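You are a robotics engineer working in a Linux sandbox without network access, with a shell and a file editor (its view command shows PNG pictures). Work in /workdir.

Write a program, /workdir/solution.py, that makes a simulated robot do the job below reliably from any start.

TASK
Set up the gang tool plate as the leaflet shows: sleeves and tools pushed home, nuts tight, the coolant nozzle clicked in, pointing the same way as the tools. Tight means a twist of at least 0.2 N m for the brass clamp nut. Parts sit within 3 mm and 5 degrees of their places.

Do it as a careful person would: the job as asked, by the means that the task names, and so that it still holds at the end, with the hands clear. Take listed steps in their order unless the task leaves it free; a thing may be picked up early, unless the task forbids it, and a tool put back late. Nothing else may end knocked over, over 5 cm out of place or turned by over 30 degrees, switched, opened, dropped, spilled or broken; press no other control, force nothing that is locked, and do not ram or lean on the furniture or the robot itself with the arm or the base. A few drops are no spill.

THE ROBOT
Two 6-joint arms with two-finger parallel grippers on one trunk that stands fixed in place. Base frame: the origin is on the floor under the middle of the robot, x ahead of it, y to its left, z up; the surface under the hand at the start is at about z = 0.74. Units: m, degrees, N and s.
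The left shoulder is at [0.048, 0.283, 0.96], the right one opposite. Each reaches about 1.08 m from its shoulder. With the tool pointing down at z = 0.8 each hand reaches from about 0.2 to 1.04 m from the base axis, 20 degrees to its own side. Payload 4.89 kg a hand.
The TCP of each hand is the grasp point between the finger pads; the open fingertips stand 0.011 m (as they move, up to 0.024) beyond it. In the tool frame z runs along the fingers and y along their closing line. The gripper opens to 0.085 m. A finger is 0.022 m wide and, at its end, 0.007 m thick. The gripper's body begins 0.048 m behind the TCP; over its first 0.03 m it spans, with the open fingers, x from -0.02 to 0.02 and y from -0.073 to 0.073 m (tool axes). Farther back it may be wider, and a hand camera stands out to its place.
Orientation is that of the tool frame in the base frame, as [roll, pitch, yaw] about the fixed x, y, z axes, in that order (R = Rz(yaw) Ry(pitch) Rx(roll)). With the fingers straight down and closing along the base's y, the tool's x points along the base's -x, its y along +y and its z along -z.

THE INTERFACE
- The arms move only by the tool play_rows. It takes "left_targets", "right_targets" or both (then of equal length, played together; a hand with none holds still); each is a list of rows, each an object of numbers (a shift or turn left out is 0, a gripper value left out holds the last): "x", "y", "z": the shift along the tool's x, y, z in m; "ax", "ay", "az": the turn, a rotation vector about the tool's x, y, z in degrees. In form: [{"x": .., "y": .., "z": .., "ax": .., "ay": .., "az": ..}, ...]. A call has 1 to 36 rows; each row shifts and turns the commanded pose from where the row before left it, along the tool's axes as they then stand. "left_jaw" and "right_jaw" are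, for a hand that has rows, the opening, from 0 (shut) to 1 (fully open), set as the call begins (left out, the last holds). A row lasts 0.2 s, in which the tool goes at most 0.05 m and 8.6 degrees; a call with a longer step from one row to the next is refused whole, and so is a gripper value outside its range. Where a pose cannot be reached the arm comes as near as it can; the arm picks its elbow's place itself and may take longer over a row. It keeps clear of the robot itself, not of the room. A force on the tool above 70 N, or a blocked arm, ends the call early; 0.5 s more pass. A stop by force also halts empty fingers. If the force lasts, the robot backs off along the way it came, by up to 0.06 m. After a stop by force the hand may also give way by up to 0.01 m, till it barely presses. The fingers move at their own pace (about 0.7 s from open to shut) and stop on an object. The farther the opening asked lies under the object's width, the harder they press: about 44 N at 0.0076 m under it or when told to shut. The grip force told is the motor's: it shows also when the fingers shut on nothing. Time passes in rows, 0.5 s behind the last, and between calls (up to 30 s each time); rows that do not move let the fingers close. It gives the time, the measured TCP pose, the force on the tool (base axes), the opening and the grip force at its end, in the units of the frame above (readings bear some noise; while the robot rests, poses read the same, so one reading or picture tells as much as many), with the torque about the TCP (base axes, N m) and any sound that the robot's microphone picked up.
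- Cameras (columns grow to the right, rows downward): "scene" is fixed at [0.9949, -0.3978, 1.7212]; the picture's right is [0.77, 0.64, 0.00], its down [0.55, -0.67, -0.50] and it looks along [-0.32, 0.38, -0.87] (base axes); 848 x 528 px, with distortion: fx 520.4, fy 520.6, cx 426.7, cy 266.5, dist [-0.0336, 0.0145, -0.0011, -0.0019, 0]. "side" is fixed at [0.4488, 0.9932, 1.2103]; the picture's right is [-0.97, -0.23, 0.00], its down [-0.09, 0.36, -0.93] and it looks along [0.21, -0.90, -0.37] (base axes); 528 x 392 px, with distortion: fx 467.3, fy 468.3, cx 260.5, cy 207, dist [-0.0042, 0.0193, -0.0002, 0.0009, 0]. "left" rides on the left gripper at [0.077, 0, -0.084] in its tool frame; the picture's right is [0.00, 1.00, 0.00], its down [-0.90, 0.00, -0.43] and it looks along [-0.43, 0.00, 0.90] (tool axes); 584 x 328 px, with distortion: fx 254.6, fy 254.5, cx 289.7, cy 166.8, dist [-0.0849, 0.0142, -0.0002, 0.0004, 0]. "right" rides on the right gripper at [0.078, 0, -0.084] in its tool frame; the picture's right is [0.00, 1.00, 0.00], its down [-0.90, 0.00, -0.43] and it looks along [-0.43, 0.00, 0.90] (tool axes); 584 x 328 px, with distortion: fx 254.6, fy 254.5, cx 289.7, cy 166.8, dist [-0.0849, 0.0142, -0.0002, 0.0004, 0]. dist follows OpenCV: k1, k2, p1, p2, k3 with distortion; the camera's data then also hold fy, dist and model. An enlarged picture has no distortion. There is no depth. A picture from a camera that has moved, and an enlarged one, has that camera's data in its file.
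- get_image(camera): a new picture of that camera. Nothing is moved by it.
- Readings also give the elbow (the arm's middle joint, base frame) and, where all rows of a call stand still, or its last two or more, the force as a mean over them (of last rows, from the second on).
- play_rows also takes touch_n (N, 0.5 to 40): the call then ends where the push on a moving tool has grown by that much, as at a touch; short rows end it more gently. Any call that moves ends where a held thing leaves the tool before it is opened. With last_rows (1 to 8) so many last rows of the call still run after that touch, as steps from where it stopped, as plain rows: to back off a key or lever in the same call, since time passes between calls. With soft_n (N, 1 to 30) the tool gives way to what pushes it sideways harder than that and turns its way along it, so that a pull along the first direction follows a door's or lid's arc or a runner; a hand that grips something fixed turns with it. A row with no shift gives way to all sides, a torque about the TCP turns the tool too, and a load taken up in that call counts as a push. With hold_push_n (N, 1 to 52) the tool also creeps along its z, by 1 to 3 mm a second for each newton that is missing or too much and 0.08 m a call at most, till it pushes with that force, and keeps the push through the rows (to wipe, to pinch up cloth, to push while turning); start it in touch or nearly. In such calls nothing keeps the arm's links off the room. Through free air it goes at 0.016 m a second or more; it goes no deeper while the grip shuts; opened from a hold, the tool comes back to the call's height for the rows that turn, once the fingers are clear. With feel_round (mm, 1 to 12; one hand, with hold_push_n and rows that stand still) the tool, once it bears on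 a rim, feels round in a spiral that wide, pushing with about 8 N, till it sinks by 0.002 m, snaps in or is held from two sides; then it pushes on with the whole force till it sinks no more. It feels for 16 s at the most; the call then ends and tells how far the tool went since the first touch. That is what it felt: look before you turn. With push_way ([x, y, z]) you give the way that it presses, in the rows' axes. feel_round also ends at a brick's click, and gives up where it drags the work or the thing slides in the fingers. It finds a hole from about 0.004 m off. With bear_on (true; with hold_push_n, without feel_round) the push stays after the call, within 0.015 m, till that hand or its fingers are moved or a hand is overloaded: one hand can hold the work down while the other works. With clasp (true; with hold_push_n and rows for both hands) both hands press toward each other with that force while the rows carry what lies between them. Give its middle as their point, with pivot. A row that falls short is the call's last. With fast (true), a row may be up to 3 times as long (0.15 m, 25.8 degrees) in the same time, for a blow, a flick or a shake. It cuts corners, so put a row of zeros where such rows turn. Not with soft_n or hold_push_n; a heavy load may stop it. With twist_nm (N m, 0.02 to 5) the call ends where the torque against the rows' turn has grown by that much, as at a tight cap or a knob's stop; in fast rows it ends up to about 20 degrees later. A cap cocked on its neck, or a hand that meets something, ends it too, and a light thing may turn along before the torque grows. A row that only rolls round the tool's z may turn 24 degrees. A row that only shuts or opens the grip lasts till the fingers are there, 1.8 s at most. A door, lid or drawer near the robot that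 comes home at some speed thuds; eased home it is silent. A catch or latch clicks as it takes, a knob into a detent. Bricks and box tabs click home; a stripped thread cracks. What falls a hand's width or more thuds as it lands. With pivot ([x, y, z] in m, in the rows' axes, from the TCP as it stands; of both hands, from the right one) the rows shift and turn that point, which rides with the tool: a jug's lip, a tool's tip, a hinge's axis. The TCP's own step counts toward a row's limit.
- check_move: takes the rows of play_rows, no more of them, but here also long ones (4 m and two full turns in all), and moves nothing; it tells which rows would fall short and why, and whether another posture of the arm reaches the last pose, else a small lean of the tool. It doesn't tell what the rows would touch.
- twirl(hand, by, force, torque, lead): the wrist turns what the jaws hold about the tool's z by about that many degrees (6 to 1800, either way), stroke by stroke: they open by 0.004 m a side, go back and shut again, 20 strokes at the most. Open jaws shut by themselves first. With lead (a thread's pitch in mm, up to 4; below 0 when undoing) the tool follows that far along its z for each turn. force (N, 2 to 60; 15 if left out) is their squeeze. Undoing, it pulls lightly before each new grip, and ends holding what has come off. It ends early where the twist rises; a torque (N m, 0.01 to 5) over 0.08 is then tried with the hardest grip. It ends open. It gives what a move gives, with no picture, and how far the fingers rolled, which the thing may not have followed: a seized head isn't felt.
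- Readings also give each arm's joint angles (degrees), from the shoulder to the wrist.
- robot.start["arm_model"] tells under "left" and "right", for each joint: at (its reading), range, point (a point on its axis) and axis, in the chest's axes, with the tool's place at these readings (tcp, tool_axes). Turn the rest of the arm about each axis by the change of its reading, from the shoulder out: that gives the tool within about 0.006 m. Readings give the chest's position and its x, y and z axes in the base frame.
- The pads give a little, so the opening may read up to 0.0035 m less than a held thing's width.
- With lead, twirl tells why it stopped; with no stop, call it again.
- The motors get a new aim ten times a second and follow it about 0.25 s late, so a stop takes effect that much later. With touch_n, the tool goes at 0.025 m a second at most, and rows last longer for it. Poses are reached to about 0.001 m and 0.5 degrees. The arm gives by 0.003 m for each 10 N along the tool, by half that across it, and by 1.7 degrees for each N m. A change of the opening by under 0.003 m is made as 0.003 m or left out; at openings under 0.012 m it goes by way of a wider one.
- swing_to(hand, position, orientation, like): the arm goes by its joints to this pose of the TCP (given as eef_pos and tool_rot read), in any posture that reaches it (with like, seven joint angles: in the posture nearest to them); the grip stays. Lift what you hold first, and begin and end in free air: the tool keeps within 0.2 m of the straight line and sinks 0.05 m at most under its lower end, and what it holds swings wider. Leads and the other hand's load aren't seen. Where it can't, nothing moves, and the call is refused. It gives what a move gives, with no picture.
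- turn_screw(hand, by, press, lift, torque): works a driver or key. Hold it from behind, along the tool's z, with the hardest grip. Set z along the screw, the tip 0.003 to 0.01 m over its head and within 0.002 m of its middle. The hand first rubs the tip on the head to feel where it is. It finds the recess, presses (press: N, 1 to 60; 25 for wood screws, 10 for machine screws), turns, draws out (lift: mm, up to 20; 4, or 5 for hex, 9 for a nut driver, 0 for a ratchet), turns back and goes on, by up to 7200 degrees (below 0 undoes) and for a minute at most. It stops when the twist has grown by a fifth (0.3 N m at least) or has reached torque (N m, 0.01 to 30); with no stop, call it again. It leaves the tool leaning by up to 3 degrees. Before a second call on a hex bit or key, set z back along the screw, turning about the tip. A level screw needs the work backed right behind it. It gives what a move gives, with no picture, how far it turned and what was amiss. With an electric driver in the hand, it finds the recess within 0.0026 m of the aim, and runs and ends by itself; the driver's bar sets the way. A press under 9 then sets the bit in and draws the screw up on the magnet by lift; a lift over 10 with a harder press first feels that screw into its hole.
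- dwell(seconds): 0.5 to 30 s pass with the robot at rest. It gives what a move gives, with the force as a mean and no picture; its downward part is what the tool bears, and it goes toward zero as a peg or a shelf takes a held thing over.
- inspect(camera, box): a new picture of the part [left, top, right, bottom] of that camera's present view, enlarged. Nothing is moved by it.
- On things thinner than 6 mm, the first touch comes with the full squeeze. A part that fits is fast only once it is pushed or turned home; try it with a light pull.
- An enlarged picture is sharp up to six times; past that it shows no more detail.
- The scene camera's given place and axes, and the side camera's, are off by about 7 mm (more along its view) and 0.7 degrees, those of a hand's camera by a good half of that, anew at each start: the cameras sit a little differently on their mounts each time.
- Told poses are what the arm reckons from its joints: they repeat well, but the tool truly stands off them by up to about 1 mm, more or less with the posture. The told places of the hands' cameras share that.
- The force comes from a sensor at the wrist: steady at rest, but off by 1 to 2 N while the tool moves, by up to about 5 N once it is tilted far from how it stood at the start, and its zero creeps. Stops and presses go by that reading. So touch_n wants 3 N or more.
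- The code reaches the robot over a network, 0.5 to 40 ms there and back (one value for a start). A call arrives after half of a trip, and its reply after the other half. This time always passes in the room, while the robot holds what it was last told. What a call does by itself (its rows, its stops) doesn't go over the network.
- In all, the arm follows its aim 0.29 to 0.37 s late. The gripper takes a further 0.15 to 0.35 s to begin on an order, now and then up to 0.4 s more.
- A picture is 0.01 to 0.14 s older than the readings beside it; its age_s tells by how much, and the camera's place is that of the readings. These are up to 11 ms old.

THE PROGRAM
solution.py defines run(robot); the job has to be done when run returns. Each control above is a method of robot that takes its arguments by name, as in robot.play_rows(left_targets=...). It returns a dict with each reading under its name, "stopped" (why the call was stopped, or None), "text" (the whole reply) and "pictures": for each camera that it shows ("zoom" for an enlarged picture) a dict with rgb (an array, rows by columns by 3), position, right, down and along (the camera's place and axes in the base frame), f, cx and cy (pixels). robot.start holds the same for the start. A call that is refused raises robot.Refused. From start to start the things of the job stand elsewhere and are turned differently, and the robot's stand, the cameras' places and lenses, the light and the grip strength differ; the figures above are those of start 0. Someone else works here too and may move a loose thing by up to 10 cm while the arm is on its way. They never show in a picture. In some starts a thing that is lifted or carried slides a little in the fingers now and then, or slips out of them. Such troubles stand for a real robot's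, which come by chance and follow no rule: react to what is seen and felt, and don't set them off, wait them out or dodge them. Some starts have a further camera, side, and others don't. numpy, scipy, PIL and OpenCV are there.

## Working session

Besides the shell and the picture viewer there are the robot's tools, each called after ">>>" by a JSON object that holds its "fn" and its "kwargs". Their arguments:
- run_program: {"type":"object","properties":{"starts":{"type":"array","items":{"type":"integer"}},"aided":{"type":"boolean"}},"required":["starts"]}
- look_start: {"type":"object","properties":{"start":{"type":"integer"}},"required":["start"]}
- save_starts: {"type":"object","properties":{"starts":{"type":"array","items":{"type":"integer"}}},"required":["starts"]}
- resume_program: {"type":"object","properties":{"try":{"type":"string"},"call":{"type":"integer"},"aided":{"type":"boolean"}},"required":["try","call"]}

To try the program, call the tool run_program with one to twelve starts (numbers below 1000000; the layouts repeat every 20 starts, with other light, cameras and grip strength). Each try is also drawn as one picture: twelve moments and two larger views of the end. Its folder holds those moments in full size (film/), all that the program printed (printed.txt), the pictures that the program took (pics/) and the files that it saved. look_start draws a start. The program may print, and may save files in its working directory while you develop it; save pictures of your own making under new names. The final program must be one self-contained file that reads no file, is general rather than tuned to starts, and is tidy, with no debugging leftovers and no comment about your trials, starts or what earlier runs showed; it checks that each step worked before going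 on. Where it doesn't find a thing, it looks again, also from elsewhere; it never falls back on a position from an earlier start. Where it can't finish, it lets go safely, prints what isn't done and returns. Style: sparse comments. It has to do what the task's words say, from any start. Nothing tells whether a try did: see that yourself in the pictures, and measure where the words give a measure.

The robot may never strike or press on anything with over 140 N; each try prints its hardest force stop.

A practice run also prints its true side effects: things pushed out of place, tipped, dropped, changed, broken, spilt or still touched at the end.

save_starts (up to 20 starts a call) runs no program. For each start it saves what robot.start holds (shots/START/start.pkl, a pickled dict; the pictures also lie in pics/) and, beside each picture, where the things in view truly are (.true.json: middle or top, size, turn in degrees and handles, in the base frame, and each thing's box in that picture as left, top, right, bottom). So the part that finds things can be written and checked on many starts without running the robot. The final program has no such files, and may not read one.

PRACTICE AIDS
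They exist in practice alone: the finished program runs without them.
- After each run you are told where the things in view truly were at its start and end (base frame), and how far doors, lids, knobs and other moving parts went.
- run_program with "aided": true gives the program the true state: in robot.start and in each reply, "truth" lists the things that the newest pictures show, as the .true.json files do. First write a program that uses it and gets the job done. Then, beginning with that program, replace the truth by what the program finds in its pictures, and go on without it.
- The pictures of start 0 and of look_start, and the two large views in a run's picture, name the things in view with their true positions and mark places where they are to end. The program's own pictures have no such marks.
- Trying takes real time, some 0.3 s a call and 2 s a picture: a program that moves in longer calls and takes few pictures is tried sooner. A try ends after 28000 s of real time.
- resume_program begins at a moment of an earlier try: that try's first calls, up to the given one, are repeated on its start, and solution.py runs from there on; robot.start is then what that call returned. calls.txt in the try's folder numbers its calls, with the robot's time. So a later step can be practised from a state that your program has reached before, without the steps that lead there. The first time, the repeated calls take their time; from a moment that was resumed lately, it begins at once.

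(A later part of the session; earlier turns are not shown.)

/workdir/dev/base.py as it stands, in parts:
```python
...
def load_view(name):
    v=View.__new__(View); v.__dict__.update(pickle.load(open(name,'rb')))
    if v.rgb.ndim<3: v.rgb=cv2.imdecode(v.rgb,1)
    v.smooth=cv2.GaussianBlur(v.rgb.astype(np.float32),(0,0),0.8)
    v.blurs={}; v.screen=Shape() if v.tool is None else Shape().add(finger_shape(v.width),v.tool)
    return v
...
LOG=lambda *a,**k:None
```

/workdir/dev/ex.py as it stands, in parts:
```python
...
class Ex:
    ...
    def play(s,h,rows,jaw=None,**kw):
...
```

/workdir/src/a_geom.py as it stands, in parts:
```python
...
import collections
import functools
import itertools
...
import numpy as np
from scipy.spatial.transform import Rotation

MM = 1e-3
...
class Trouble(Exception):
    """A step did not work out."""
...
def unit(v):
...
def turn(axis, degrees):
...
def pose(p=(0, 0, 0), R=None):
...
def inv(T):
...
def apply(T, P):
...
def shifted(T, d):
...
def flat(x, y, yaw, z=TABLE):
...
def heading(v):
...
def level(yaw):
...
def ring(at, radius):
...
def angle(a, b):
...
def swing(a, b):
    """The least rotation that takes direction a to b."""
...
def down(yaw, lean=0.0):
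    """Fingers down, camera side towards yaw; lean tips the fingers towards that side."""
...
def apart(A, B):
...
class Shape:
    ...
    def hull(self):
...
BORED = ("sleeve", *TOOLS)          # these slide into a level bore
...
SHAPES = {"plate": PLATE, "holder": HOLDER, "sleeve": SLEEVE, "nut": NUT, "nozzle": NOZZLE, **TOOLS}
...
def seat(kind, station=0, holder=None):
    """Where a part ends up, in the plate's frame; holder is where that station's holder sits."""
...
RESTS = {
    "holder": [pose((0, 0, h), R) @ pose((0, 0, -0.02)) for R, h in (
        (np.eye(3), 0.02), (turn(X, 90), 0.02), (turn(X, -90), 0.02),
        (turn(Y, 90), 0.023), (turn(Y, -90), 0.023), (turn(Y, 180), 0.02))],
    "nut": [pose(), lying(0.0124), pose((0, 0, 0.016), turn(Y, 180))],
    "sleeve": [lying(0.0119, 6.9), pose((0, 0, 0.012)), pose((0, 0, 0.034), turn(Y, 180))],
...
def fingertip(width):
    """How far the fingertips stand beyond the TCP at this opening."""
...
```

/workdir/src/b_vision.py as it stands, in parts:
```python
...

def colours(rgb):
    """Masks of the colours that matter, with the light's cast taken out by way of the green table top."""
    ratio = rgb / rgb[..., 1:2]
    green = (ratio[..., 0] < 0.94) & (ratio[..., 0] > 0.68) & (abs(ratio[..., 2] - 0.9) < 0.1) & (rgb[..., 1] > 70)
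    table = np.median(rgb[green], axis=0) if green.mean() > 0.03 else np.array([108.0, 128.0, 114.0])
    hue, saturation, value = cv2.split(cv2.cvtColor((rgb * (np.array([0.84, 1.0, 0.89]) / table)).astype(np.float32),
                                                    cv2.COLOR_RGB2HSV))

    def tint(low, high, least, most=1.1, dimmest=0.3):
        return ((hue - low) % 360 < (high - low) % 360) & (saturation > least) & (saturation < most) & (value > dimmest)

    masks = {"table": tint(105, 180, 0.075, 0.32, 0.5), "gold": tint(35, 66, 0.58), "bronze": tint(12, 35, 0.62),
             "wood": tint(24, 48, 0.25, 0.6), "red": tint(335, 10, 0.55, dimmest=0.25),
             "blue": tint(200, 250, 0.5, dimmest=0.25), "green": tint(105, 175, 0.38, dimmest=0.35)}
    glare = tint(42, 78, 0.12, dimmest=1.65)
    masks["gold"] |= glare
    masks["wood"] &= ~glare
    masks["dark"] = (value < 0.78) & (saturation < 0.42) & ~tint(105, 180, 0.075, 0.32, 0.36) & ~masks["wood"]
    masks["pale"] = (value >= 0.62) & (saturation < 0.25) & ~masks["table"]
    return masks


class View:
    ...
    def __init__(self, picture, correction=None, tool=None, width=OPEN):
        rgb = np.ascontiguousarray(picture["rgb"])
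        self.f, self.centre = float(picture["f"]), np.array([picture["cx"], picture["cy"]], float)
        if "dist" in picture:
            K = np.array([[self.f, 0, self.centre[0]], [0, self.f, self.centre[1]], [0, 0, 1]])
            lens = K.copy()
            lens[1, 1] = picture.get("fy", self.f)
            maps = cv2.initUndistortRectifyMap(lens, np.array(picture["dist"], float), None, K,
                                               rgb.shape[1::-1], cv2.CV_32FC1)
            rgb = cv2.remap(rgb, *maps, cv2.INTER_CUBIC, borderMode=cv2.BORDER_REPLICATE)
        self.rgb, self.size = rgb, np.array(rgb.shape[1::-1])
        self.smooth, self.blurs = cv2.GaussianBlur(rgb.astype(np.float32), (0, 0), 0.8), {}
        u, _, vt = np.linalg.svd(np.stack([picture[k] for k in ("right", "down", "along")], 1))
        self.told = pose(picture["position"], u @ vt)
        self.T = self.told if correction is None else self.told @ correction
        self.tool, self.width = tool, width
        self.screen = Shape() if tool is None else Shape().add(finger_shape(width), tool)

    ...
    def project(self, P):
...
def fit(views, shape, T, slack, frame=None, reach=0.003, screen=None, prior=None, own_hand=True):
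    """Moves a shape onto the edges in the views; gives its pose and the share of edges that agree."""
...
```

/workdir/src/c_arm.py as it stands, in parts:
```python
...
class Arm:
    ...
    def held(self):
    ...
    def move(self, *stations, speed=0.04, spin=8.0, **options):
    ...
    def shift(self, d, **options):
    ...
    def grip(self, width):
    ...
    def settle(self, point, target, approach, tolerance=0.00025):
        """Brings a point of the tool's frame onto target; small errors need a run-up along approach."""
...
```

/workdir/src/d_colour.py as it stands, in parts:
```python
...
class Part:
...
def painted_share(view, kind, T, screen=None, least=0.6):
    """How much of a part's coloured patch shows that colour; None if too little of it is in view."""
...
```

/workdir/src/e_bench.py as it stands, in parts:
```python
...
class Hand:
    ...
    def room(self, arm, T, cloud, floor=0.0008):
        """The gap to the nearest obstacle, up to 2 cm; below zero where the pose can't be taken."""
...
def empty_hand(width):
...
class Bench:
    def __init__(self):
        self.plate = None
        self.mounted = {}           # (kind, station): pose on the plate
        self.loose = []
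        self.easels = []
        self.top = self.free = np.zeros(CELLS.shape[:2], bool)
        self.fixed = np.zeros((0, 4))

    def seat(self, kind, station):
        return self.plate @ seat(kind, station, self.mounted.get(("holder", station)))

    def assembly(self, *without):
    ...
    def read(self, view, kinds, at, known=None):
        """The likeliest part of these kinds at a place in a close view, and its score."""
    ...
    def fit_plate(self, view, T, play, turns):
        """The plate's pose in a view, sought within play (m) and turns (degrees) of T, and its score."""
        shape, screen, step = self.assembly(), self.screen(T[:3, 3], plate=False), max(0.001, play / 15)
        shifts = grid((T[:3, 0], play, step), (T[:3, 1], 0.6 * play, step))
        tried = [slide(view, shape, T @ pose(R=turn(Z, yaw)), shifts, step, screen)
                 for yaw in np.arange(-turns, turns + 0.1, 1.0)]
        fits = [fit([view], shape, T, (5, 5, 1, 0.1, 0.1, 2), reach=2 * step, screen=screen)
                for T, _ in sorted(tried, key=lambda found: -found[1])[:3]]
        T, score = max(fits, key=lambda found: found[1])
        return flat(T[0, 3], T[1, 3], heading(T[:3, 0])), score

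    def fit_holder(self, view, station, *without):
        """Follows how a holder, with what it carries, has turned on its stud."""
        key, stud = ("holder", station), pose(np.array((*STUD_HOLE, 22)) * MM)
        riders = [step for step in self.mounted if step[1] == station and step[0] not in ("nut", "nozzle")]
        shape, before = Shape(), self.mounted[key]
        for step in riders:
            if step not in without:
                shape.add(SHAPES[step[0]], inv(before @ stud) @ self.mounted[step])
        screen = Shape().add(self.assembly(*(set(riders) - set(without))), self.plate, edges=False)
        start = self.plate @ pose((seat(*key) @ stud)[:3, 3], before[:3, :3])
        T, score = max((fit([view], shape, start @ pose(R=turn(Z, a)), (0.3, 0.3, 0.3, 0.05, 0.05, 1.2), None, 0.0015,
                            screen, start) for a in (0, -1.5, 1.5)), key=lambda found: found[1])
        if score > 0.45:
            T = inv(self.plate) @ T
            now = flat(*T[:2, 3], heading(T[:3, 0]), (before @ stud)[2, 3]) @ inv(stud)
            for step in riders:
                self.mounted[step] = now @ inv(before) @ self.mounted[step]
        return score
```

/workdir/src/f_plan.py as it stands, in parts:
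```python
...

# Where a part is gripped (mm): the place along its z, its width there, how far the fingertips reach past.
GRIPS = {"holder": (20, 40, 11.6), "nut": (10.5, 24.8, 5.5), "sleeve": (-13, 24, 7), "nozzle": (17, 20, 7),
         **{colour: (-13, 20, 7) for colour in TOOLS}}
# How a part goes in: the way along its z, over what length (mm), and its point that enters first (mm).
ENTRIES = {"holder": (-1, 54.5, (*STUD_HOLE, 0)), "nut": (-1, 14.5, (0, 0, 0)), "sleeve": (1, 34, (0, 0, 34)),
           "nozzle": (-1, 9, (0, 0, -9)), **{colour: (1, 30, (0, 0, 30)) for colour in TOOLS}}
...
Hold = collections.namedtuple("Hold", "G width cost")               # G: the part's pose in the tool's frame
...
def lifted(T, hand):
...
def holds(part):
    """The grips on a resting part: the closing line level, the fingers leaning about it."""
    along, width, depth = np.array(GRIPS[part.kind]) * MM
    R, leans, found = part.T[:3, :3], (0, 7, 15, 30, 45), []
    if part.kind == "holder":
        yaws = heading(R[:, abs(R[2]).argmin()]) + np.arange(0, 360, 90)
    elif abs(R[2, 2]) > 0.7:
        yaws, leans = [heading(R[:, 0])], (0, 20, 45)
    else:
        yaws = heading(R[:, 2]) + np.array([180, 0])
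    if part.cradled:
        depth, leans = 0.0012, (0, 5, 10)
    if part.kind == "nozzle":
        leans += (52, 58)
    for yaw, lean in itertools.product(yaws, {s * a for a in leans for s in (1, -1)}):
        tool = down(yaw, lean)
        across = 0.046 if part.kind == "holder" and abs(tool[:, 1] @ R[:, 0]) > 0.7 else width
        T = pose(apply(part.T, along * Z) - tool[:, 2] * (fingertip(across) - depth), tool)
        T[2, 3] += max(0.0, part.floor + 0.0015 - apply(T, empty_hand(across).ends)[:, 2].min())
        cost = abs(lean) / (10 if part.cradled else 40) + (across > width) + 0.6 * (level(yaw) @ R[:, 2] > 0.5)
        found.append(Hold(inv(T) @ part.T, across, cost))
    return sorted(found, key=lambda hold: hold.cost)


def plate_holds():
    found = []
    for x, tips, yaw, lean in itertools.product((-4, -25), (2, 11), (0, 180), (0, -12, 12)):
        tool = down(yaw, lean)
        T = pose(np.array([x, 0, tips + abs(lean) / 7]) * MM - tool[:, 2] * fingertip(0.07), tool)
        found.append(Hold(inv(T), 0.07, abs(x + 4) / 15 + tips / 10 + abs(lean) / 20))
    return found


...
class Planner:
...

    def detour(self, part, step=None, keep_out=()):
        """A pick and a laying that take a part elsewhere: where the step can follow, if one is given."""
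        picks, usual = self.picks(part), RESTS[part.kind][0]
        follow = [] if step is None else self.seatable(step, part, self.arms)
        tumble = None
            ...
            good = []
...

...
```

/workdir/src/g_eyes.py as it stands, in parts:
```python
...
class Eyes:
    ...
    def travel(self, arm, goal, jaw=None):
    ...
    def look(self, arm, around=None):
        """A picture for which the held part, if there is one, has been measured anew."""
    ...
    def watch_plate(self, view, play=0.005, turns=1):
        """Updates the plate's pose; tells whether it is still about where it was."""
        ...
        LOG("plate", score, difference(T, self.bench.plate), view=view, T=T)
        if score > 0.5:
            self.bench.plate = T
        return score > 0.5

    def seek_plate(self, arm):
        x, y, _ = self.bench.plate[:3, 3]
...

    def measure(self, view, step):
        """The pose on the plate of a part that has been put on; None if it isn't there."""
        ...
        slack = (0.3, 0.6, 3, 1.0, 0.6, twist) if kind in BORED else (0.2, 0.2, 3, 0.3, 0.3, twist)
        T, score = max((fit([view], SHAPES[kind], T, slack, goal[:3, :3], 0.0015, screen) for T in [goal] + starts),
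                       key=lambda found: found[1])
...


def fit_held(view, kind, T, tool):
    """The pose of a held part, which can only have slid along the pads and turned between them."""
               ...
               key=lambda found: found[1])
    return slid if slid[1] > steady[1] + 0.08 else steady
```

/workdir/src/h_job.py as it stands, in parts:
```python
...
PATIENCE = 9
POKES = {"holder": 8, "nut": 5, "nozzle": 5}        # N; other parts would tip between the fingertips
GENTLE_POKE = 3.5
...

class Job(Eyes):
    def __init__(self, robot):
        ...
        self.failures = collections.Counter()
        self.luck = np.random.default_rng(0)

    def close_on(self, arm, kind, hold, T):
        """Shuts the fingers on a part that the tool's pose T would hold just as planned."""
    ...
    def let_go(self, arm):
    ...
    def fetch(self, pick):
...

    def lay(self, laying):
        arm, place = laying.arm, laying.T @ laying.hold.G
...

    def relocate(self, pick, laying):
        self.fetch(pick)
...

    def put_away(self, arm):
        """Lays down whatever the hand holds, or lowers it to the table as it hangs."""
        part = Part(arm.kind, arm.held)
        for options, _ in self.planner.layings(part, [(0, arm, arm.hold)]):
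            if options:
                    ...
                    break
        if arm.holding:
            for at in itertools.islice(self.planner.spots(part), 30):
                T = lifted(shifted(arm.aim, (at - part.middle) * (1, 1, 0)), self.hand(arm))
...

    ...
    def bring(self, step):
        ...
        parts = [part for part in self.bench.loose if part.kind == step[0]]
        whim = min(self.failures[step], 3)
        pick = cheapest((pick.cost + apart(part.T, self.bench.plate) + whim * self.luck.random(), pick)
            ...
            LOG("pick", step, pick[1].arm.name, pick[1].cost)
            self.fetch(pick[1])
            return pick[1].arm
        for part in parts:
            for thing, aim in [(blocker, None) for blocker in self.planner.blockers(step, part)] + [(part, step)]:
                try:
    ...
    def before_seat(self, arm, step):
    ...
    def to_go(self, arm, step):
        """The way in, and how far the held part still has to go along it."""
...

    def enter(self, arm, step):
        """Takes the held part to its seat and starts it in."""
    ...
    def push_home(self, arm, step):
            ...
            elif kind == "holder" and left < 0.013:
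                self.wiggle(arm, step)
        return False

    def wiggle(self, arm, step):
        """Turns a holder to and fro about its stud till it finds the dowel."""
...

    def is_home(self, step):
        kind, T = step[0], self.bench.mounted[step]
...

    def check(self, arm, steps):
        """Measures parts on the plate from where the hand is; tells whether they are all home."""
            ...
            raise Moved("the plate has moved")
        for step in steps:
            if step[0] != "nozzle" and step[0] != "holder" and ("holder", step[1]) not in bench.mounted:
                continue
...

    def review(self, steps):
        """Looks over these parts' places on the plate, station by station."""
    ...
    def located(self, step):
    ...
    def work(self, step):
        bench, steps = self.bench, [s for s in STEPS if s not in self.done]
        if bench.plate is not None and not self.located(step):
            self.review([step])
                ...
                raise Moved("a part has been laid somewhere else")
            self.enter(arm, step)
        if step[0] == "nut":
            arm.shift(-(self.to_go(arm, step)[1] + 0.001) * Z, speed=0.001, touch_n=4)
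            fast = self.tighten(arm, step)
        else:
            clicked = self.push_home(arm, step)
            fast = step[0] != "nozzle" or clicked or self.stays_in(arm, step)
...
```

View /workdir/v/a.png

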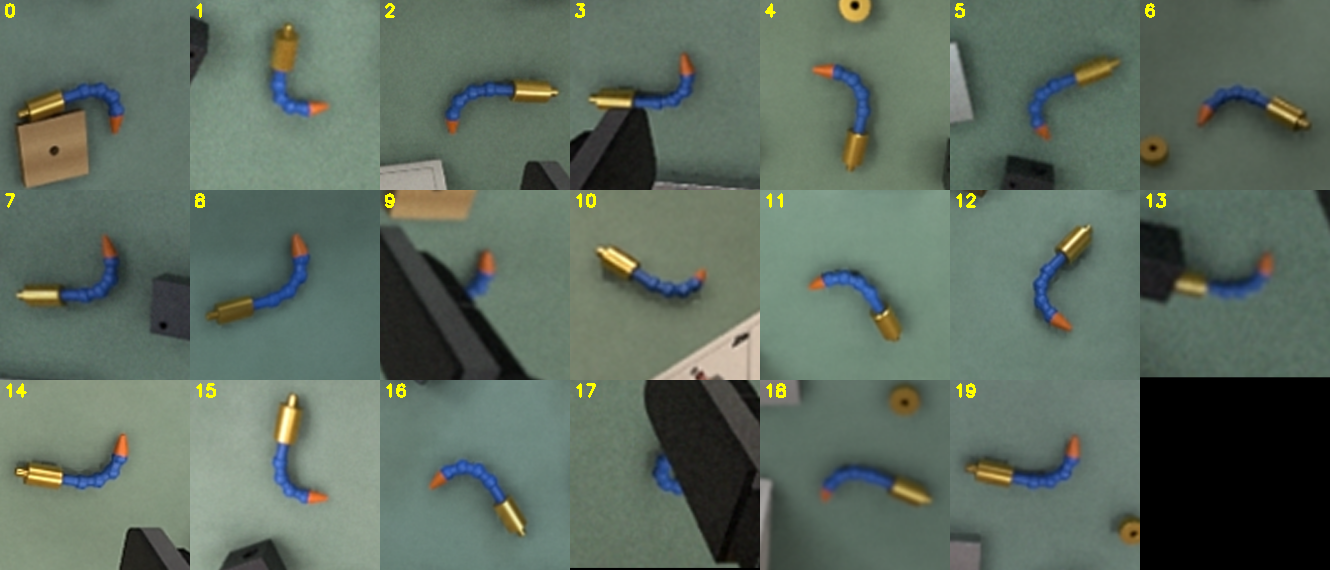

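```bash
cd /workdir && cp -r src /tmp/src_017 && cat > dev/ed.py <<'E'
class Ed:
    def __init__(s,p): s.p='/workdir/src/'+p; s.s=open(s.p).read()
    def rep(s,a,b):
        assert s.s.count(a)==1,(s.s.count(a),a); s.s=s.s.replace(a,b); return s
    def span(s,a,b,new):
        assert s.s.count(a)==1,(s.s.count(a),a); i=s.s.index(a); j=s.s.index(b,i+1) if b else len(s.s); s.s=s.s[:i]+new+s.s[j:]; return s
    def save(s): open(s.p,'w').write(s.s)
E
python - <<'E'
exec(open('dev/ed.py').read())
e=Ed('a_geom.py'); e.rep("from scipy.spatial","from scipy.ndimage import gaussian_filter\nfrom scipy.spatial").save()
e=Ed('b_vision.py')
e.span('def colours(rgb):','    hue, saturation','''def table_colour(rgb):
    """The colour in which a picture shows the green table top."""
    ratio = rgb / rgb[..., 1:2]
    green = ((abs(ratio[..., 0] - 0.81) < 0.13) & (abs(ratio[..., 2] - 0.9) < 0.1)
             & (rgb[..., 1] > np.clip(0.65 * np.percentile(rgb[..., 1], 75), 22, 70)))
    return np.median(rgb[green], axis=0) if green.mean() > 0.03 else np.array([108.0, 128.0, 114.0])


def smoothed(rgb):
    """The picture with less grain, and brightened if it is dim."""
    smooth = cv2.GaussianBlur(rgb.astype(np.float32), (0, 0), 0.8)
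    gain = float(np.clip(90 / table_colour(smooth[::3, ::3] + 1)[1], 1, 3.5))
    return smooth if gain == 1 else gain * cv2.GaussianBlur(rgb.astype(np.float32), (0, 0), 0.8 * gain ** 0.4)


def colours(rgb):
    """Masks of the colours that matter, with the light's cast taken out by way of the table top."""
    table = table_colour(rgb)
''')
e.rep("cv2.GaussianBlur(rgb.astype(np.float32), (0, 0), 0.8), {}","smoothed(rgb), {}").save()

e=Ed('e_bench.py')
e.rep('''        self.fixed = np.zeros((0, 4))
''','''        self.fixed = np.zeros((0, 4))
        self.backwards = False      # whether the nozzle is first to be stood in its port the other way round
''')
e.rep('''        return self.plate @ seat(kind, station, self.mounted.get(("holder", station)))
''','''        T = self.plate @ seat(kind, station, self.mounted.get(("holder", station)))
        return T @ pose(R=turn(Z, 180 * (kind == "nozzle" and self.backwards)))
''')
e.span("        fits = [fit([view], shape, T, (5, 5, 1, 0.1","    def fit_holder",'''        starts = [T] + [start for start, _ in sorted(tried, key=lambda found: -found[1])[:3]]
        slack = (play / MM / 5, play / MM / 5, 1, 0.1, 0.1, 2)
        fits = [fit([view], shape, start, slack, reach=2 * step, screen=screen, prior=T) for start in starts]
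        found, score = max(fits, key=lambda fitted: fitted[1] - 0.04 * min(1.0, apart(fitted[0], T) / 0.002))
        hand = pose(view.tool[:3, 3])
        found = hand @ pose(R=swing(found[:3, 2], Z)) @ inv(hand) @ found       # the camera's tilt is about the pads
        return flat(found[0, 3], found[1, 3], heading(found[:3, 0])), score

''')
e.save()

e=Ed('f_plan.py')
e.span('    if part.kind == "nozzle":\n        leans +=','def plate_holds','''    if part.kind == "nozzle":
        leans += (52, 58)
    grips = [(along * Z, width, yaw, 0.6 * (level(yaw) @ R[:, 2] > 0.5)) for yaw in yaws]
    if part.kind == "nozzle":
        grips += [(np.array(HOSE) * MM, 0.013, heading(R[:, 0]) + a, 2) for a in (0, 180)]
    for (at, across, yaw, cost), lean in itertools.product(grips, {s * a for a in leans for s in (1, -1)}):
        tool = down(yaw, lean)
        if part.kind == "holder" and abs(tool[:, 1] @ R[:, 0]) > 0.7:
            across, cost = 0.046, cost + 1
        T, hand = pose(apply(part.T, at) - tool[:, 2] * (fingertip(across) - depth), tool), empty_hand(across)
        T[2, 3] += max(0.0, part.floor + 0.0015 - apply(T, hand.ends)[:, 2].min())
        if apply(T, hand.body)[:, 2].min() > part.floor + 0.01:
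            found.append(Hold(inv(T) @ part.T, across, cost + abs(lean) / (10 if part.cradled else 40)))
    return sorted(found, key=lambda hold: hold.cost)


''')
e.rep("# How a part goes in:","HOSE = (25, 0, 77)      # the nozzle is taken here where its body can't be got at\n# How a part goes in:")
e.save()

e=Ed('g_eyes.py')
e.span("        if score > 0.5:\n            self.bench.plate = T","    def seek_plate","""        if score > 0.42:
            self.bench.plate = T
        return score > 0.42

""")
e.span("        T, score = max((fit([view], SHAPES[kind], T, slack, goal","def fit_held",'''        starts += [goal, max((shifted(goal, d) for d in out[::2]),
                             key=lambda T: painted_share(view, kind, T, screen, 0.08) or 0.0)]
        fits = [fit([view], SHAPES[kind], T, slack, goal[:3, :3], 0.0015, screen) for T in starts]
        T, score, shown = max(((T, score, painted_share(view, kind, T, screen, 0.08)) for T, score in fits),
                              key=lambda found: found[1] + (found[2] or 0.0))
        LOG("measure", step, score, shown, inv(goal) @ T, view=view, T=T)
        there = score > (0.52 if kind == "holder" else 0.2) and score + (0.6 if shown is None else shown) > 1.05
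        return inv(bench.plate) @ T if there else None


''')
e.rep("    return slid if slid[1] > steady[1] + 0.08 else steady\n",'''    before, after = (view.project(apply(P, shape.hull())) for P in (T, slid[0]))
    moved = np.linalg.norm(after - before, axis=1).max() * np.linalg.norm(T[:3, 3] - view.eye) / view.f
    return slid if slid[1] > steady[1] + 0.08 and moved > 0.0012 else steady
''')
e.save()

e=Ed('h_job.py')
e.span('POKES = {','class Job','''# The force of a try at a hole (N), and how far off the chamfers still meet (mm).
POKES = {"holder": (8, 1.4), "nut": (5, 1.6), "nozzle": (5, 1.6), **{kind: (4, 2.1) for kind in BORED}}


class Hole:
    """Where a hole and its face are likely to be (mm), from how deep the tries that missed it went."""

    TICKS = np.arange(-3.6, 3.7, 0.2)
    x, y, face = np.meshgrid(TICKS, TICKS, TICKS, indexing="ij")

    def __init__(self, guess, chamfer):
        self.chamfer = chamfer
        spread = (self.x - guess[0]) ** 2 + (self.y - guess[1]) ** 2
        self.chance = (np.exp(-spread / 0.9) + 0.03 * np.exp(-spread / 7)) * np.exp(-self.face ** 2 / 8)

    def likeliest(self):
        chance = gaussian_filter(self.chance.sum(2), 1.2)
        return np.r_[self.TICKS[list(np.unravel_index(chance.argmax(), chance.shape))], 0]

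    def missed(self, at, depth):
        """Takes in a try; gives the chance that it has come down on the chamfer."""
        off = np.hypot(self.x - at[0], self.y - at[1])
        error = depth - self.face - 0.85 * np.maximum(0, self.chamfer - off)
        chance = self.chance * (np.exp(-error ** 2 / 0.12) + 0.03) * (1 - 0.85 * np.exp(-(off / 0.5) ** 4))
        self.chance = gaussian_filter(chance / chance.sum(), 0.6)
        return self.chance[off < 0.9].sum()


''')
e.rep('''        self.luck = np.random.default_rng(0)
''','''        self.bias = collections.defaultdict(lambda: np.zeros(3))        # where holes have lain, for each arm
        self.luck = np.random.default_rng(0)
''')
e.span("    def lay(self, laying):","    def relocate",'''    def set_down(self, laying):
        arm, place = laying.arm, laying.T @ laying.hold.G
        self.travel(arm, lifted(place @ inv(arm.hold.G), self.hand(arm)))
        self.look(arm, [place[:3, 3]])
        T = place @ inv(arm.hold.G)
        if arm.move(shifted(T, 0.006 * Z), touch_n=6) and arm.holding:
            raise Trouble(f"something is in the way of laying the {arm.kind} down")
        arm.shift(-0.01 * Z, speed=0.001, touch_n=3.5)

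    def lay(self, laying):
        self.set_down(laying)
        self.bench.loose.append(laying.part)
        self.let_go(laying.arm)

    def deepen(self, arm):
        """Rests a part that only the fingertips hold on the table, and takes it again further down."""
        kind, hold, laying = arm.kind, arm.hold, self.planner.laying(arm)
        if laying is None:
            return
        self.set_down(laying)
        self.bench.loose.append(laying.part)
        T, laid = shifted(arm.pose, (laying.part.T[2, 3] - arm.held[2, 3]) * Z), arm.hold.G
        deep = hold._replace(G=shifted(hold.G, -DEEPER * Z))
        arm.kind = arm.hold = None
        arm.grip(hold.width + 0.004)
        T = T @ laid @ inv(deep.G)
        arm.move(arm.aim @ inv(arm.pose) @ T, speed=0.002, touch_n=5)
        self.close_on(arm, kind, deep, T)
        self.bench.loose.remove(laying.part)
        arm.shift(0.015 * Z, speed=0.005)

''')
e.span("        part = Part(arm.kind, arm.held)\n        for options","        if arm.holding:\n            for at in",'''        part, laying = Part(arm.kind, arm.held), self.planner.laying(arm)
        if laying is not None:
            with contextlib.suppress(Trouble):
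                return self.lay(laying)
''')
e.rep('''        whim = min(''','''        self.bench.backwards = step[0] == "nozzle" and parts[0].T[2, 1] * RESTS["nozzle"][0][2, 1] < 0
        whim = min(''')
e.rep('''            self.fetch(pick[1])
''','''            self.fetch(pick[1])
            if pick[1].part.cradled:
                self.deepen(pick[1].arm)
''')
e.span("    def enter(self, arm, step):","    def wiggle",'''    def line_up(self, arm, step):
        """Looks at the seat past the held part, then brings the part before it."""
        bench, (kind, station) = self.bench, step
        for _ in range(3):
            above = lifted(self.before_seat(arm, step), self.hand(arm))
            aside, cloud = unit(above[:3, 0] * (1, 1, 0)), bench.cloud(near=above[:3, 3])
            lookouts = [shifted(above, -d * aside) for d in (0.05, 0.035, 0.02)]
            self.travel(arm, next((T for T in lookouts if self.hand(arm).room(arm, T, cloud) > 0.004), above))
            view = self.look(arm, ring(bench.seat(*step)[:3, 3], 0.08))
            if not self.watch_plate(view):
                self.seek_plate(arm)
                continue
            if kind in BORED:
                bench.fit_holder(view, station)
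            before = self.before_seat(arm, step)
            arm.move(lifted(before, self.hand(arm)), speed=0.012)
            if not arm.move(before, speed=0.005, touch_n=8):
                return
        raise Trouble(f"the {kind} can't be brought before its seat")

    def enter(self, arm, step):
        """Takes the held part to its seat and starts it in."""
        kind, key = step[0], (arm.name, step[0] in BORED)
        for _ in range(4):
            self.line_up(arm, step)
            hole = Hole(self.bias[key], POKES[kind][1])
            for _ in range(8):
                found = self.poke(arm, step, hole)
                if found is not None:
                    self.bias[key] += 0.4 * (kind in BORED) * (np.clip(found, -1, 1) - self.bias[key])
                    return
        raise Trouble(f"the {kind} doesn't go in")

    def poke(self, arm, step, hole):
        """Tries the held part at the likeliest place for its hole; gives the offset (mm) if it has gone in."""
        kind, goal = step[0], self.bench.seat(*step)
        way, length, tip = self.to_go(arm, step)[0], ENTRIES[kind][1] * MM, np.array(ENTRIES[kind][2]) * MM
        enough = 0.009 if kind in BORED else 0.0045
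        arm.settle(apply(arm.hold.G, tip), apply(goal, tip + hole.likeliest() * MM) - (length + 0.003) * way, way, 0.0003)
        for harder in (0, 3, 7):
            force = POKES[kind][0] + harder
            stopped = arm.shift((self.to_go(arm, step)[1] - length + enough + 0.0015 + 0.0003 * harder) * way,
                                speed=0.00014 * force, touch_n=force)
            depth = length - self.to_go(arm, step)[1]
            offset = (apply(inv(goal) @ arm.held, tip) - tip) * (1, 1, 0) / MM
            LOG("poke", step, offset, depth * 1e3, bool(stopped), arm.force)
            if not arm.holding:
                raise Trouble(f"the {kind} has slipped out of the fingers")
            if depth > enough:
                return offset
            if depth < 0.0035 and (harder or hole.missed(offset, depth / MM) < 0.45):
                break
        arm.shift(-(depth + 0.005) * way, speed=0.002)
        return None

    def turn_round(self, arm):
        """Works a nozzle that stands loosely in its port half round, stroke by stroke."""
        port, start, opening = pose(arm.held[:3, 3]), arm.aim, arm.hold.width + 0.005
        cloud = self.bench.cloud(near=port[:3, 3])

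        def arc(a, b):
            return [port @ pose(R=turn(Z, t)) @ inv(port) @ start for t in np.linspace(a, b, 2 + abs(b - a) // 4)[1:]]

        low, high = (next(s * a for a in range(45, -1, -5) if a == 0 or all(
            empty_hand(opening).room(arm, T, cloud) > 0.001 for T in arc(0, s * a))) for s in (-1, 1))
        LOG("turn_round", low, high)
        if high - low < 15:
            raise Trouble("there is no room to turn the nozzle round")
        at = 0
        for done in range(0, 180, high - low):
            arm.play(arc(at, high))
            arm.grip(opening)
            at = high - min(high - low, 180 - done)
            arm.play(arc(high, at))
            arm.grip(0)
            arm.hold = arm.hold._replace(G=arm.hold.G @ pose(R=turn(Z, high - at)))
            LOG("stroke", arm.width, arm.force)
            if not arm.holding:
                raise Trouble("the nozzle has fallen out of its port")
        arm.play(arc(at, 0))
        self.bench.backwards = False

    def push_home(self, arm, step):
        """Pushes ever harder till the part goes no further; tells whether it has clicked."""
        kind = step[0]
        for force in (7, 10, 12, 14, 17, 20) if kind in BORED else (10, 16, 22, 28, 34, 40):
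            way, before = self.to_go(arm, step)
            arm.shift((max(before, 0) + 0.002 + 0.0003 * force) * way, speed=0.002 if before > 0.004 else 0.001,
                      touch_n=force)
            clicked = any(word in self.rig.last["text"] for word in ("snap", "click"))
            left = self.to_go(arm, step)[1]
            LOG("push", step, force, inv(self.bench.seat(*step)) @ arm.held, arm.force, clicked)
            if clicked or not arm.holding or (kind == "holder" and left < 0.002):
                return clicked
            if kind in BORED and left < 0.003 and before - left < 0.0008:
                break
            if kind == "holder" and left < 0.013:
                self.wiggle(arm, step)
            elif kind != "nozzle" and left > 0.003:
                self.stir(arm, way, force)
        return False

    def stir(self, arm, way, force):
        """Circles while pressing on, which gets a part past a ledge that it has caught on."""
        start, across, give = arm.aim, swing(Z, way), force * (0.00015 + 0.00015 * abs(way[2]))
        arm.play([shifted(start, give * min(1, k / 10) * way + 0.0008 * across @ level(45 * k)) for k in range(1, 20)],
                 touch_n=min(40, force + 6))
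        arm.move(shifted(start, way * ((arm.pose[:3, 3] - start[:3, 3]) @ way - 0.001)))

''')
e.rep("    def wiggle(self, arm, step):","    def wiggle(self, arm):").rep("self.wiggle(arm, step)","self.wiggle(arm)")
e.rep('''            self.enter(arm, step)
''','''            self.enter(arm, step)
            if bench.backwards:
                self.turn_round(arm)
                if not arm.shift(0.012 * Z, speed=0.002, touch_n=10):
                    self.enter(arm, step)
''')
e.rep('''        if bench.plate is not None and not self.located(step):''','''        bench.backwards = False
        if bench.plate is not None and (self.failures[step] >= 1 or not self.located(step)):''')
e.span("    def is_home(self, step):","    def check",'''    def note(self, step, T):
        """Enters where a part has been seen on the plate, if at all; tells whether that is home."""
        kind, mounted = step[0], self.bench.mounted
        if T is None:
            mounted.pop(step, None)
            return False
        goal = seat(*step, None if kind == "holder" else mounted.get(("holder", step[1])))
        error = inv(goal) @ T
        proud = -ENTRIES[kind][0] * error[2, 3]
        home = proud < PROUD.get(kind, 0.0018) and (kind not in ("holder", "nozzle") or angle(error[:3, 0], X) < 3.5)
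        mounted[step] = T if not home else flat(*T[:2, 3], heading(T[:3, 0]), goal[2, 3]) if kind == "holder" else goal
        return home

''')
e.rep("# The force of a try","PROUD = {\"nozzle\": 0.0028}\n# The force of a try")
e.span("        for step in steps:\n            if step[0] != \"nozzle\" and","    def review",'''        amiss = []
        for step in steps:
            held_up = step[0] in ("holder", "nozzle") or ("holder", step[1]) in bench.mounted
            if held_up and step[0] in BORED:
                bench.fit_holder(view, step[1], step)
            if not self.note(step, self.measure(view, step) if held_up else None):
                amiss.append(step)
        self.done = [step for step in self.done if step not in amiss]
        return not amiss

''')
e.save()
Ed('a_geom.py').rep("import functools","import contextlib\nimport functools").save()
e=Ed('f_plan.py')
e.rep("    def detour(self",'''    def laying(self, arm):
        """The handiest way to lay down what a hand holds; None if there is none."""
        layings = self.layings(Part(arm.kind, arm.held), [(0, arm, arm.hold)])
        return next((options[0][2] for options, _ in layings if options), None)

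    def detour(self''')
e.rep("depth, leans = 0.0012, (0, 5, 10)","depth, leans = depth - DEEPER, (0, 5, 10)")
e.rep("\n# Where a part is gripped","DEEPER = 0.0058         # a cradle's posts keep the fingers this far from a full grip\n\n# Where a part is gripped")
e.save()
E
sed -i 's/v.smooth=cv2.GaussianBlur(v.rgb.astype(np.float32),(0,0),0.8)/v.smooth=smoothed(v.rgb)/' dev/base.py
./mk.sh; cat > dev/w8.py <<'E'
exec(open('/workdir/dev/base.py').read())
rng=np.random.default_rng(0)
for sd in (0.6,1.2):
    N=[]
    for t in range(150):
        c=rng.normal(0,sd,2); base=rng.normal(-1,0.7); h=Hole((0,0),2.1)
        for n in range(1,30):
            at=h.likeliest()[:2]+rng.normal(0,.25,2); d=np.linalg.norm(at-c)
            if d<.45: break
            p=h.missed(at,base+.8*max(0,2-d)+rng.normal(0,.2))
        N.append(n)
    print(sd,np.mean(N),np.percentile(N,[50,75,90,97]))
E
python dev/w8.py; sed -n 1,200p dev/mock.py | cut -c1-170 | head -120
```

```text
2273 solution.py
0.6 3.46 [3.   5.   6.1  8.53]
1.2 6.826666666666667 [ 6.   9.  12.1 15. ]
"""usage: mock.py layout [seed] [p_drop] [p_move]"""
exec(open('/workdir/dev/base.py').read()); exec(open('/workdir/dev/tr.py').read())
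exec(open('/workdir/dev/hook.py').read().replace("open('log.txt','w')","None"))
COL=dict(holder=(32,33,36),nut=(200,165,40),sleeve=(170,95,35),plate=(190,192,200),red=(175,30,30),yellow=(215,180,25),blue=(35,75,180),green=(25,130,60))
def paint(kind):
    S=SHAPES[kind].solids; steel=(165,165,170)
    if kind in TOOLS: cols=[COL[kind]]+[steel]*(len(S)-1)
    elif kind=='nozzle': cols=[COL['nut'],COL['nut'],COL['blue'],(210,105,30)]+[COL['blue']]*3
    else: cols=[COL[kind]]+[COL[kind] if kind!='plate' else (130,130,135)]*(len(S)-1)
    out=list(zip(S,cols)); H=Shape()
    if kind=='holder': H.rod((14,-9,-.05),(14,-9,40.05),7).rod((-7,-20.05,22),(-7,20.05,22),16.2).rod((14,11,-.05),(14,11,5),7)
    if kind=='nut': H.rod((0,0,-.05),(0,0,16.05),6.4)
    if kind=='sleeve': H.rod((0,0,-12.05),(0,0,0),10)
    if kind=='plate': H.rod((135,12,10),(135,12,16.05),8.4)
    return out+[(s,(8,8,8)) for s in H.solids]
PAINT={k:paint(k) for k in SHAPES}
def render(C,f,cx,cy,items):
    W,H=584,328; u,v=np.meshgrid(np.arange(W),np.arange(H)); D=np.stack([(u-cx)/f,(v-cy)/f,np.ones_like(u,float)],-1)@C[:3,:3].T
    eye=C[:3,3]; depth=np.full((H,W),9.); im=np.full((H,W,3),70.); L=unit([.35,-.2,.9]); cube=np.array(list(itertools.product((-1,1),repeat=3)))
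    for (F,h,rnd),col in items:
        Q=(apply(F,cube*h)-eye)@C[:3,:3]
        if Q[:,2].max()<0.01: continue
        if Q[:,2].min()<0.01: a,b=np.zeros(2,int),np.array([W,H])
        else: q=Q[:,:2]/Q[:,2:]*f+(cx,cy); a=np.clip(q.min(0)-1,0,(W,H)).astype(int); b=np.clip(q.max(0)+2,0,(W,H)).astype(int)
        if (b<=a).any(): continue
        sl=np.s_[a[1]:b[1],a[0]:b[0]]; d=D[sl]@F[:3,:3]+1e-12; o=(eye-F[:3,3])@F[:3,:3]
        t1,t2=(-h-o)/d,(h-o)/d; lo=np.minimum(t1,t2); near=lo.max(-1); far=np.maximum(t1,t2).min(-1)
        n=-np.sign(d)*(lo==near[...,None])
        if rnd:
            A=(d[...,:2]**2).sum(-1); B=d[...,:2]@o[:2]; r=np.sqrt(np.maximum(B*B-A*(o[:2]@o[:2]-h[0]**2),0)); t=(-B-r)/A
            side=t>near; near=np.maximum(near,t); far=np.minimum(far,(-B+r)/A); n=np.where(side[...,None],(o+d*near[...,None])*(1,1,0)/h[0],n)
        hit=(near<far)&(near>0)&(near<depth[sl]); depth[sl][hit]=near[hit]
        im[sl][hit]=np.outer(0.68+0.36*(n[hit]@F[:3,:3].T@L),col)
    return np.clip(cv2.GaussianBlur(im,(0,0),0.7)+np.random.randn(H,W,3)*1.5,0,255).astype(np.uint8)
class Mock:
    class Refused(Exception): pass
    def __init__(s,st,seed,pd,pm):
        s.rng=np.random.default_rng(seed); s.pd,s.pm=pd,pm; s.t=0; s.parts=[]; s.warn=collections.Counter()
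        TP=truth_parts(all_truth(st)); s.plate=[T for k,T in TP if k=='plate'][0]; s.on={}
        for k,T in TP:
            if k not in('plate','nozzle'): s.parts.append(Part(k,T,TABLE,k=='sleeve' or k in TOOLS))
        sl=[p.T for p in s.parts if p.kind=='sleeve']; s.rack=flat(*np.mean([T[:2,3] for T in sl],0),heading(sl[0][:3,2]))
        ex=max(0.86,max(apply(T,SHAPES[k].hull())[:,0].max() for k,T in TP if k=='plate')+0.03,*[p.T[0,3]+.04 for p in s.parts if abs(p.T[1,3]-s.plate[1,3])<0.24])
        s.easel=flat(ex,s.plate[1,3],0); R=Shape().box((-66,0,5),(222,230,10))
        for i,sg in itertools.product(range(4),(1,-1)):
            for x,y in((-6,13.5),(26,10),(-117,11.5),(-86,7)): R.box((x,(i-1.5)*56+sg*y,19.5),(6,3,19))
        s.rackshape=R; W=Shape().box((0,0,-20),(800,1700,40)); s.fixed=[(x,(108,128,114)) for x in Shape().add(W,flat(ex+.19-.4 if ex<0.98 else ex+.19-.4,-0.1,0)).add(W,f
        s.fixed+=[(x,(185,140,80)) for x in Shape().add(R,s.rack).add(Shape().box((205,0,300),(20,2000,800)),s.easel).solids]
        s.fixed+=[(x,(195,193,188)) for x in Shape().add(EASEL,s.easel).solids]
        for k,n in(('holder',4),('nut',4),('nozzle',1)):
            while sum(p.kind==k for p in s.parts)<n: s.parts.append(s.somewhere(k,np.array([0.7,0.3,0]),0.22,RESTS[k][0]))
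        s.T={'left':pose((0.65,0.23,1.065),down(180)),'right':pose((0.635,-0.3,1.067),down(180))}; s.w={'left':OPEN,'right':OPEN}; s.held={'left':None,'right':None}
        s.start=s.reply(); s.start['pictures']={h:s.picture(h) for h in s.T}
    def obstacles(s,skip=None):
        S=Shape().add(s.rackshape,s.rack,False).add(EASEL,s.easel,False)
        if skip!='plate': S.add(PLATE,s.plate,False)
        for p in s.parts: S.add(p.shape,p.T,False)
        for (k,_),T in s.on.items():
            if skip!='plate': S.add(SHAPES[k],s.plate@T,False)
        return S
    def somewhere(s,k,at,r,rest):
        for i in range(999):
            p=resting(k,rest,at+s.rng.uniform(-1,1,3)*r*(1+i/50),s.rng.uniform(0,360))
            if s.obstacles().distance(apply(p.T,CLOUDS[k])).min()>0.008 and 0.42<p.T[0,3]<s.easel[0,3]-.03: return p
    def reply(s,stopped=None,text=''):
        r=dict(t=s.t,stopped=stopped,text='chest axes'+' '*70+text+(stopped or ''),pictures={})
        for h,T in s.T.items(): r.update({h+'_eef_pos':T[:3,3].round(4).tolist(),h+'_tool_rot':Rotation.from_matrix(T[:3,:3]).as_euler('xyz',degrees=True).round(1).tolist
        return r
    def picture(s,h,box=None):
        C=s.T[h]@pose((0.077,0,-0.084),np.stack([Y,unit([-.9,0,-.43]),unit([-.43,0,.9])],1)); f,cx,cy=254.6,289.7,166.8
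        if box is not None:
            k=584/(box[2]-box[0]); f,cx,cy=f*k,(cx-box[0])*k,(cy-box[1])*k
        things=[(p.kind,p.T) for p in s.parts]+[('plate',s.plate)]+[(k,s.plate@T) for (k,_),T in s.on.items()]+[(x[0],s.T[a]@x[1]) for a,x in s.held.items() if x and x[0]
        items=s.fixed+[((T@F,hh,r),c) for k,T in things for (F,hh,r),c in PAINT[k]]+[(x,(45,45,48)) for x in Shape().add(finger_shape(s.w[h]),s.T[h]).solids]
        return dict(rgb=render(C,f,cx,cy,items),f=f,cx=cx,cy=cy,position=C[:3,3],right=C[:3,0],down=C[:3,1],along=C[:3,2])
    def get_image(s,camera): return dict(s.reply(),pictures={camera:s.picture(camera)})
    def inspect(s,camera,box): return dict(s.reply(),pictures={'zoom':s.picture(camera,box)})
    def dwell(s,seconds): return s.reply()
    def station(s,k,T):
        for st in STEPS:
            if st[0]==k and st not in s.on:
                g=s.plate@seat(*st); e=inv(g)@T; sg,L,tip=ENTRIES[k]; q=apply(e,np.array(tip)*MM)-np.array(tip)*MM
                if np.hypot(q[0],q[1])<0.005 and -0.006<-sg*q[2]<L*MM and e[2,2]>0.99: return st,-sg*q[2],np.hypot(q[0],q[1])
    def jaw(s,h,w):
        T=s.T[h]
        if s.held[h] and w>s.w[h]:
            k,G=s.held[h]; s.held[h]=None
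            if k=='plate': s.plate=flat(*s.plate[:2,3],heading(s.plate[:3,0]))
            elif s.station(k,T@G):
                st,left,_=s.station(k,T@G); s.on[st]=seat(*st)@pose((0,0,-ENTRIES[k][0]*max(left,0)*(k!='holder')))
            else:
                P=T@G; rest=max(RESTS[k],key=lambda r:r[2,:3]@P[2,:3] if k in('holder','nozzle') else -abs(r[2,2]-P[2,2])); ax=2 if abs(rest[2,2])<.7 else 0
                if apply(P,CLOUDS[k])[:,2].min()>TABLE+.006: s.warn['released high '+k]+=1
                s.parts.append(Part(k,flat(*P[:2,3],heading(P[:3,ax])-heading(rest[:3,ax]))@pose((0,0,rest[2,3]),rest[:3,:3])))
        if not s.held[h] and w<s.w[h]:
            for x,k,P in [(p,p.kind,p.T) for p in s.parts]+[(st,st[0],s.plate@P) for st,P in reversed(s.on.items())]+[(None,'plate',s.plate)]:
                Q=apply(inv(T)@P,SHAPES[k].points(0.002)); Q=Q[(abs(Q[:,0])<.0105)&(Q[:,2]<fingertip(GRIPS.get(k,(0,70))[1]*MM))&(Q[:,2]>-.015)&(abs(Q[:,1])<s.w[h]/2+.002
                if len(Q) and np.ptp(Q[:,1])>w:
                    G=shifted(inv(T)@P,-Y*(Q[:,1].min()+Q[:,1].max())/2); s.held[h]=(k,G); s.w[h]=np.ptp(Q[:,1])-0.0005
                    if isinstance(x,Part): s.parts.remove(x)
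                    elif x: del s.on[x]
                    return
        if not s.held[h]: s.w[h]=w
    def play_rows(s,touch_n=None,feel_round=None,hold_push_n=None,push_way=None,**kw):
        h='left' if 'left_targets' in kw else 'right'; rows=kw[h+'_targets']; text=''
        if not 1<=len(rows)<=36: raise s.Refused('rows')
        for r in rows:
            if np.linalg.norm([r[k] for k in'xyz'])>.05 or np.linalg.norm([r[k] for k in('ax','ay','az')])>8.6: raise s.Refused('long row')
        if h+'_jaw' in kw: s.jaw(h,kw[h+'_jaw']*OPEN)
        if s.rng.random()<s.pm and len(rows)>6 and s.parts:
            if s.rng.random()<.15 and not s.held[h]:
                for _ in range(30):
                    P=shifted(s.plate,s.rng.uniform(-.07,.07,3)*(1,1,0))
                    if s.obstacles('plate').distance(apply(P,CLOUDS['plate'])).min()>.005: s.plate=P; print('MOVED plate',file=LOGF); break
            else:
                p=min(s.parts,key=lambda p:apart(p.T,s.T[h]))
                if not p.cradled: s.parts.remove(p); s.parts.append(s.somewhere(p.kind,p.middle,.07,RESTS[p.kind][0])); print('MOVED',p.kind,file=LOGF)
        for r in rows:
            s.t+=.2; old=s.T[h]; T=old@pose([r[k] for k in'xyz'],Rotation.from_rotvec([r[k] for k in('ax','ay','az')],degrees=True).as_matrix())
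            if posture(1 if h=='left' else -1,T) is None: s.warn['unreachable']+=1
```

```bash
cd /workdir && sed -n 121,200p dev/mock.py | cut -c1-200 | tail -32; export OMP_NUM_THREADS=1; (timeout 560 python dev/mock.py 14 1 0 0 2>&1 | tail -4) & (timeout 560 python dev/mock.py 12 1 0 0 2>&1 | tail -4); wait; grep -hE "trouble|moved|plate_move" v/mock14/log.txt v/mock12/log.txt | cut -c1-120
```

```text
            x=s.held[h]; low=apply(T,empty_hand(round(s.w[h],3)).ends)[:,2].min()
            if x and x[0]=='plate': s.plate=T@x[1]
            elif x:
                k,G=x; hit=s.station(k,T@G)
                if hit and hit[2]>.0016 and not feel_round: s.warn['rim '+k]+=1; return s.reply('force')
                if hit and hit[1]<(0.0058 if k=='nut' else 0) and (s.station(k,old@G) or (0,1))[1]>hit[1]:
                    s.T[h]=shifted(T,unit(old[:3,3]-T[:3,3])*((0.0058 if k=='nut' else 0)-hit[1])); return s.reply('force','heard: snap' if k=='nozzle' else '')
                if T[2,3]<old[2,3] and apply(T@G,CLOUDS[k])[:,2].min()<TABLE-.0005: return s.reply('force')
                if not hit and low>TABLE+.05 and s.rng.random()<s.pd:
                    s.held[h]=None; s.w[h]=0; s.parts.append(s.somewhere(k,(T@G)[:3,3],.03,RESTS[k][s.rng.integers(len(RESTS[k]))*(s.rng.random()<.6)])); print('DROPPED',k,fmt(s.parts[-1].T),file=LOGF
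            elif T[2,3]<old[2,3] and low<0.7688 and any(p.cradled and apart(p.T,T)<.025 for p in s.parts): return s.reply('force')
            if low<1.0:
                gap=s.obstacles('plate' if x and x[0]=='plate' else None).distance(apply(T,HP(round(s.w[h],3)))).min()
                if gap<-0.0012 or low<TABLE: s.warn['hit c%d'%DBG['calls']]+=1
            s.T[h]=T
        if feel_round and s.held[h]: s.T[h]=shifted(s.T[h],s.T[h][:3,:3]@push_way*0.001)
        return s.reply(None,text)
    def twirl(s,hand,by,**kw):
        s.jaw(hand,0); s.t+=50; x=s.held[hand]
        if not x: s.w[hand]=.03; return s.reply()
        hit=s.station('nut',s.T[hand]@x[1]); d=min(hit[1],by/360*MM); s.T[hand]=shifted(s.T[hand],-Z*d); s.jaw(hand,.037)
        return s.reply('the twist at the wrist rose to the torque asked for' if d<by/360*MM-1e-9 else None)
HP=functools.lru_cache(None)(lambda w:hand_shape(w).points(0.012))
if __name__=='__main__':
    a=sys.argv[1:]+['0','0','0']; d=f'/workdir/v/mock{a[0]}'; os.system(f'rm -rf {d}; mkdir -p {d}'); os.chdir(d); LOGF=open('log.txt','w')
    m=Mock(int(a[0]),int(a[1]),float(a[2]),float(a[3])); run(m); print('layout',a[0],'on',len(m.on),dict(m.warn))
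dev limit
Not done: red 1, yellow 2, blue 3, green 4, nut 1, nut 2, nut 3, nut 4, nozzle 1
calls 808 t 661.0000000000133 real 203 fail {'hol0': 0.3, 'red0': 106}
layout 14 on 8 {'hit c336': 2, 'hit c337': 5, 'hit c338': 6, 'hit c339': 7, 'hit c340': 8, 'hit c341': 8, 'released high red': 1, 'hit c342': 1, 'hit c343': 4}
dev limit
Not done: blue 3, green 4, nut 1, nut 2, nut 3, nut 4, nozzle 1
calls 869 t 735.4000000000302 real 251 fail {'hol0': 0.3, 'blu2': 106}
layout 12 on 10 {'hit c397': 4, 'hit c398': 5, 'hit c399': 6, 'hit c400': 7, 'hit c401': 8, 'hit c402': 8, 'released high blue': 1, 'hit c403': 1, 'hit c404': 2}
    c87 t31 plate_move right [ 560. -125.  740.][ 0.   0.  26.1] []
    c100 t41 moved ('holder', 0) the plate has been moved to where there is room
    c345 t281 trouble ('red', 0) the red isn't home
    c405 t331 trouble ('red', 0) the red or the plate is not to be seen
    c519 t423 trouble ('red', 0) the red or the plate is not to be seen
    c577 t471 trouble ('red', 0) the red or the plate is not to be seen
    c635 t518 trouble ('red', 0) the red or the plate is not to be seen
    c749 t610 trouble ('red', 0) the red or the plate is not to be seen
    c807 t658 trouble ('red', 0) the red or the plate is not to be seen
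    c87 t31 plate_move right [635.  -0. 740.][ 0.  0. 34.] []
    c100 t41 moved ('holder', 0) the plate has been moved to where there is room
    c406 t353 trouble ('blue', 2) the blue isn't home
    c466 t404 trouble ('blue', 2) the blue or the plate is not to be seen
    c580 t496 trouble ('blue', 2) the blue or the plate is not to be seen
    c638 t544 trouble ('blue', 2) the blue or the plate is not to be seen
    c696 t592 trouble ('blue', 2) the blue or the plate is not to be seen
    c810 t684 trouble ('blue', 2) the blue or the plate is not to be seen
    c868 t732 trouble ('blue', 2) the blue or the plate is not to be seen
```

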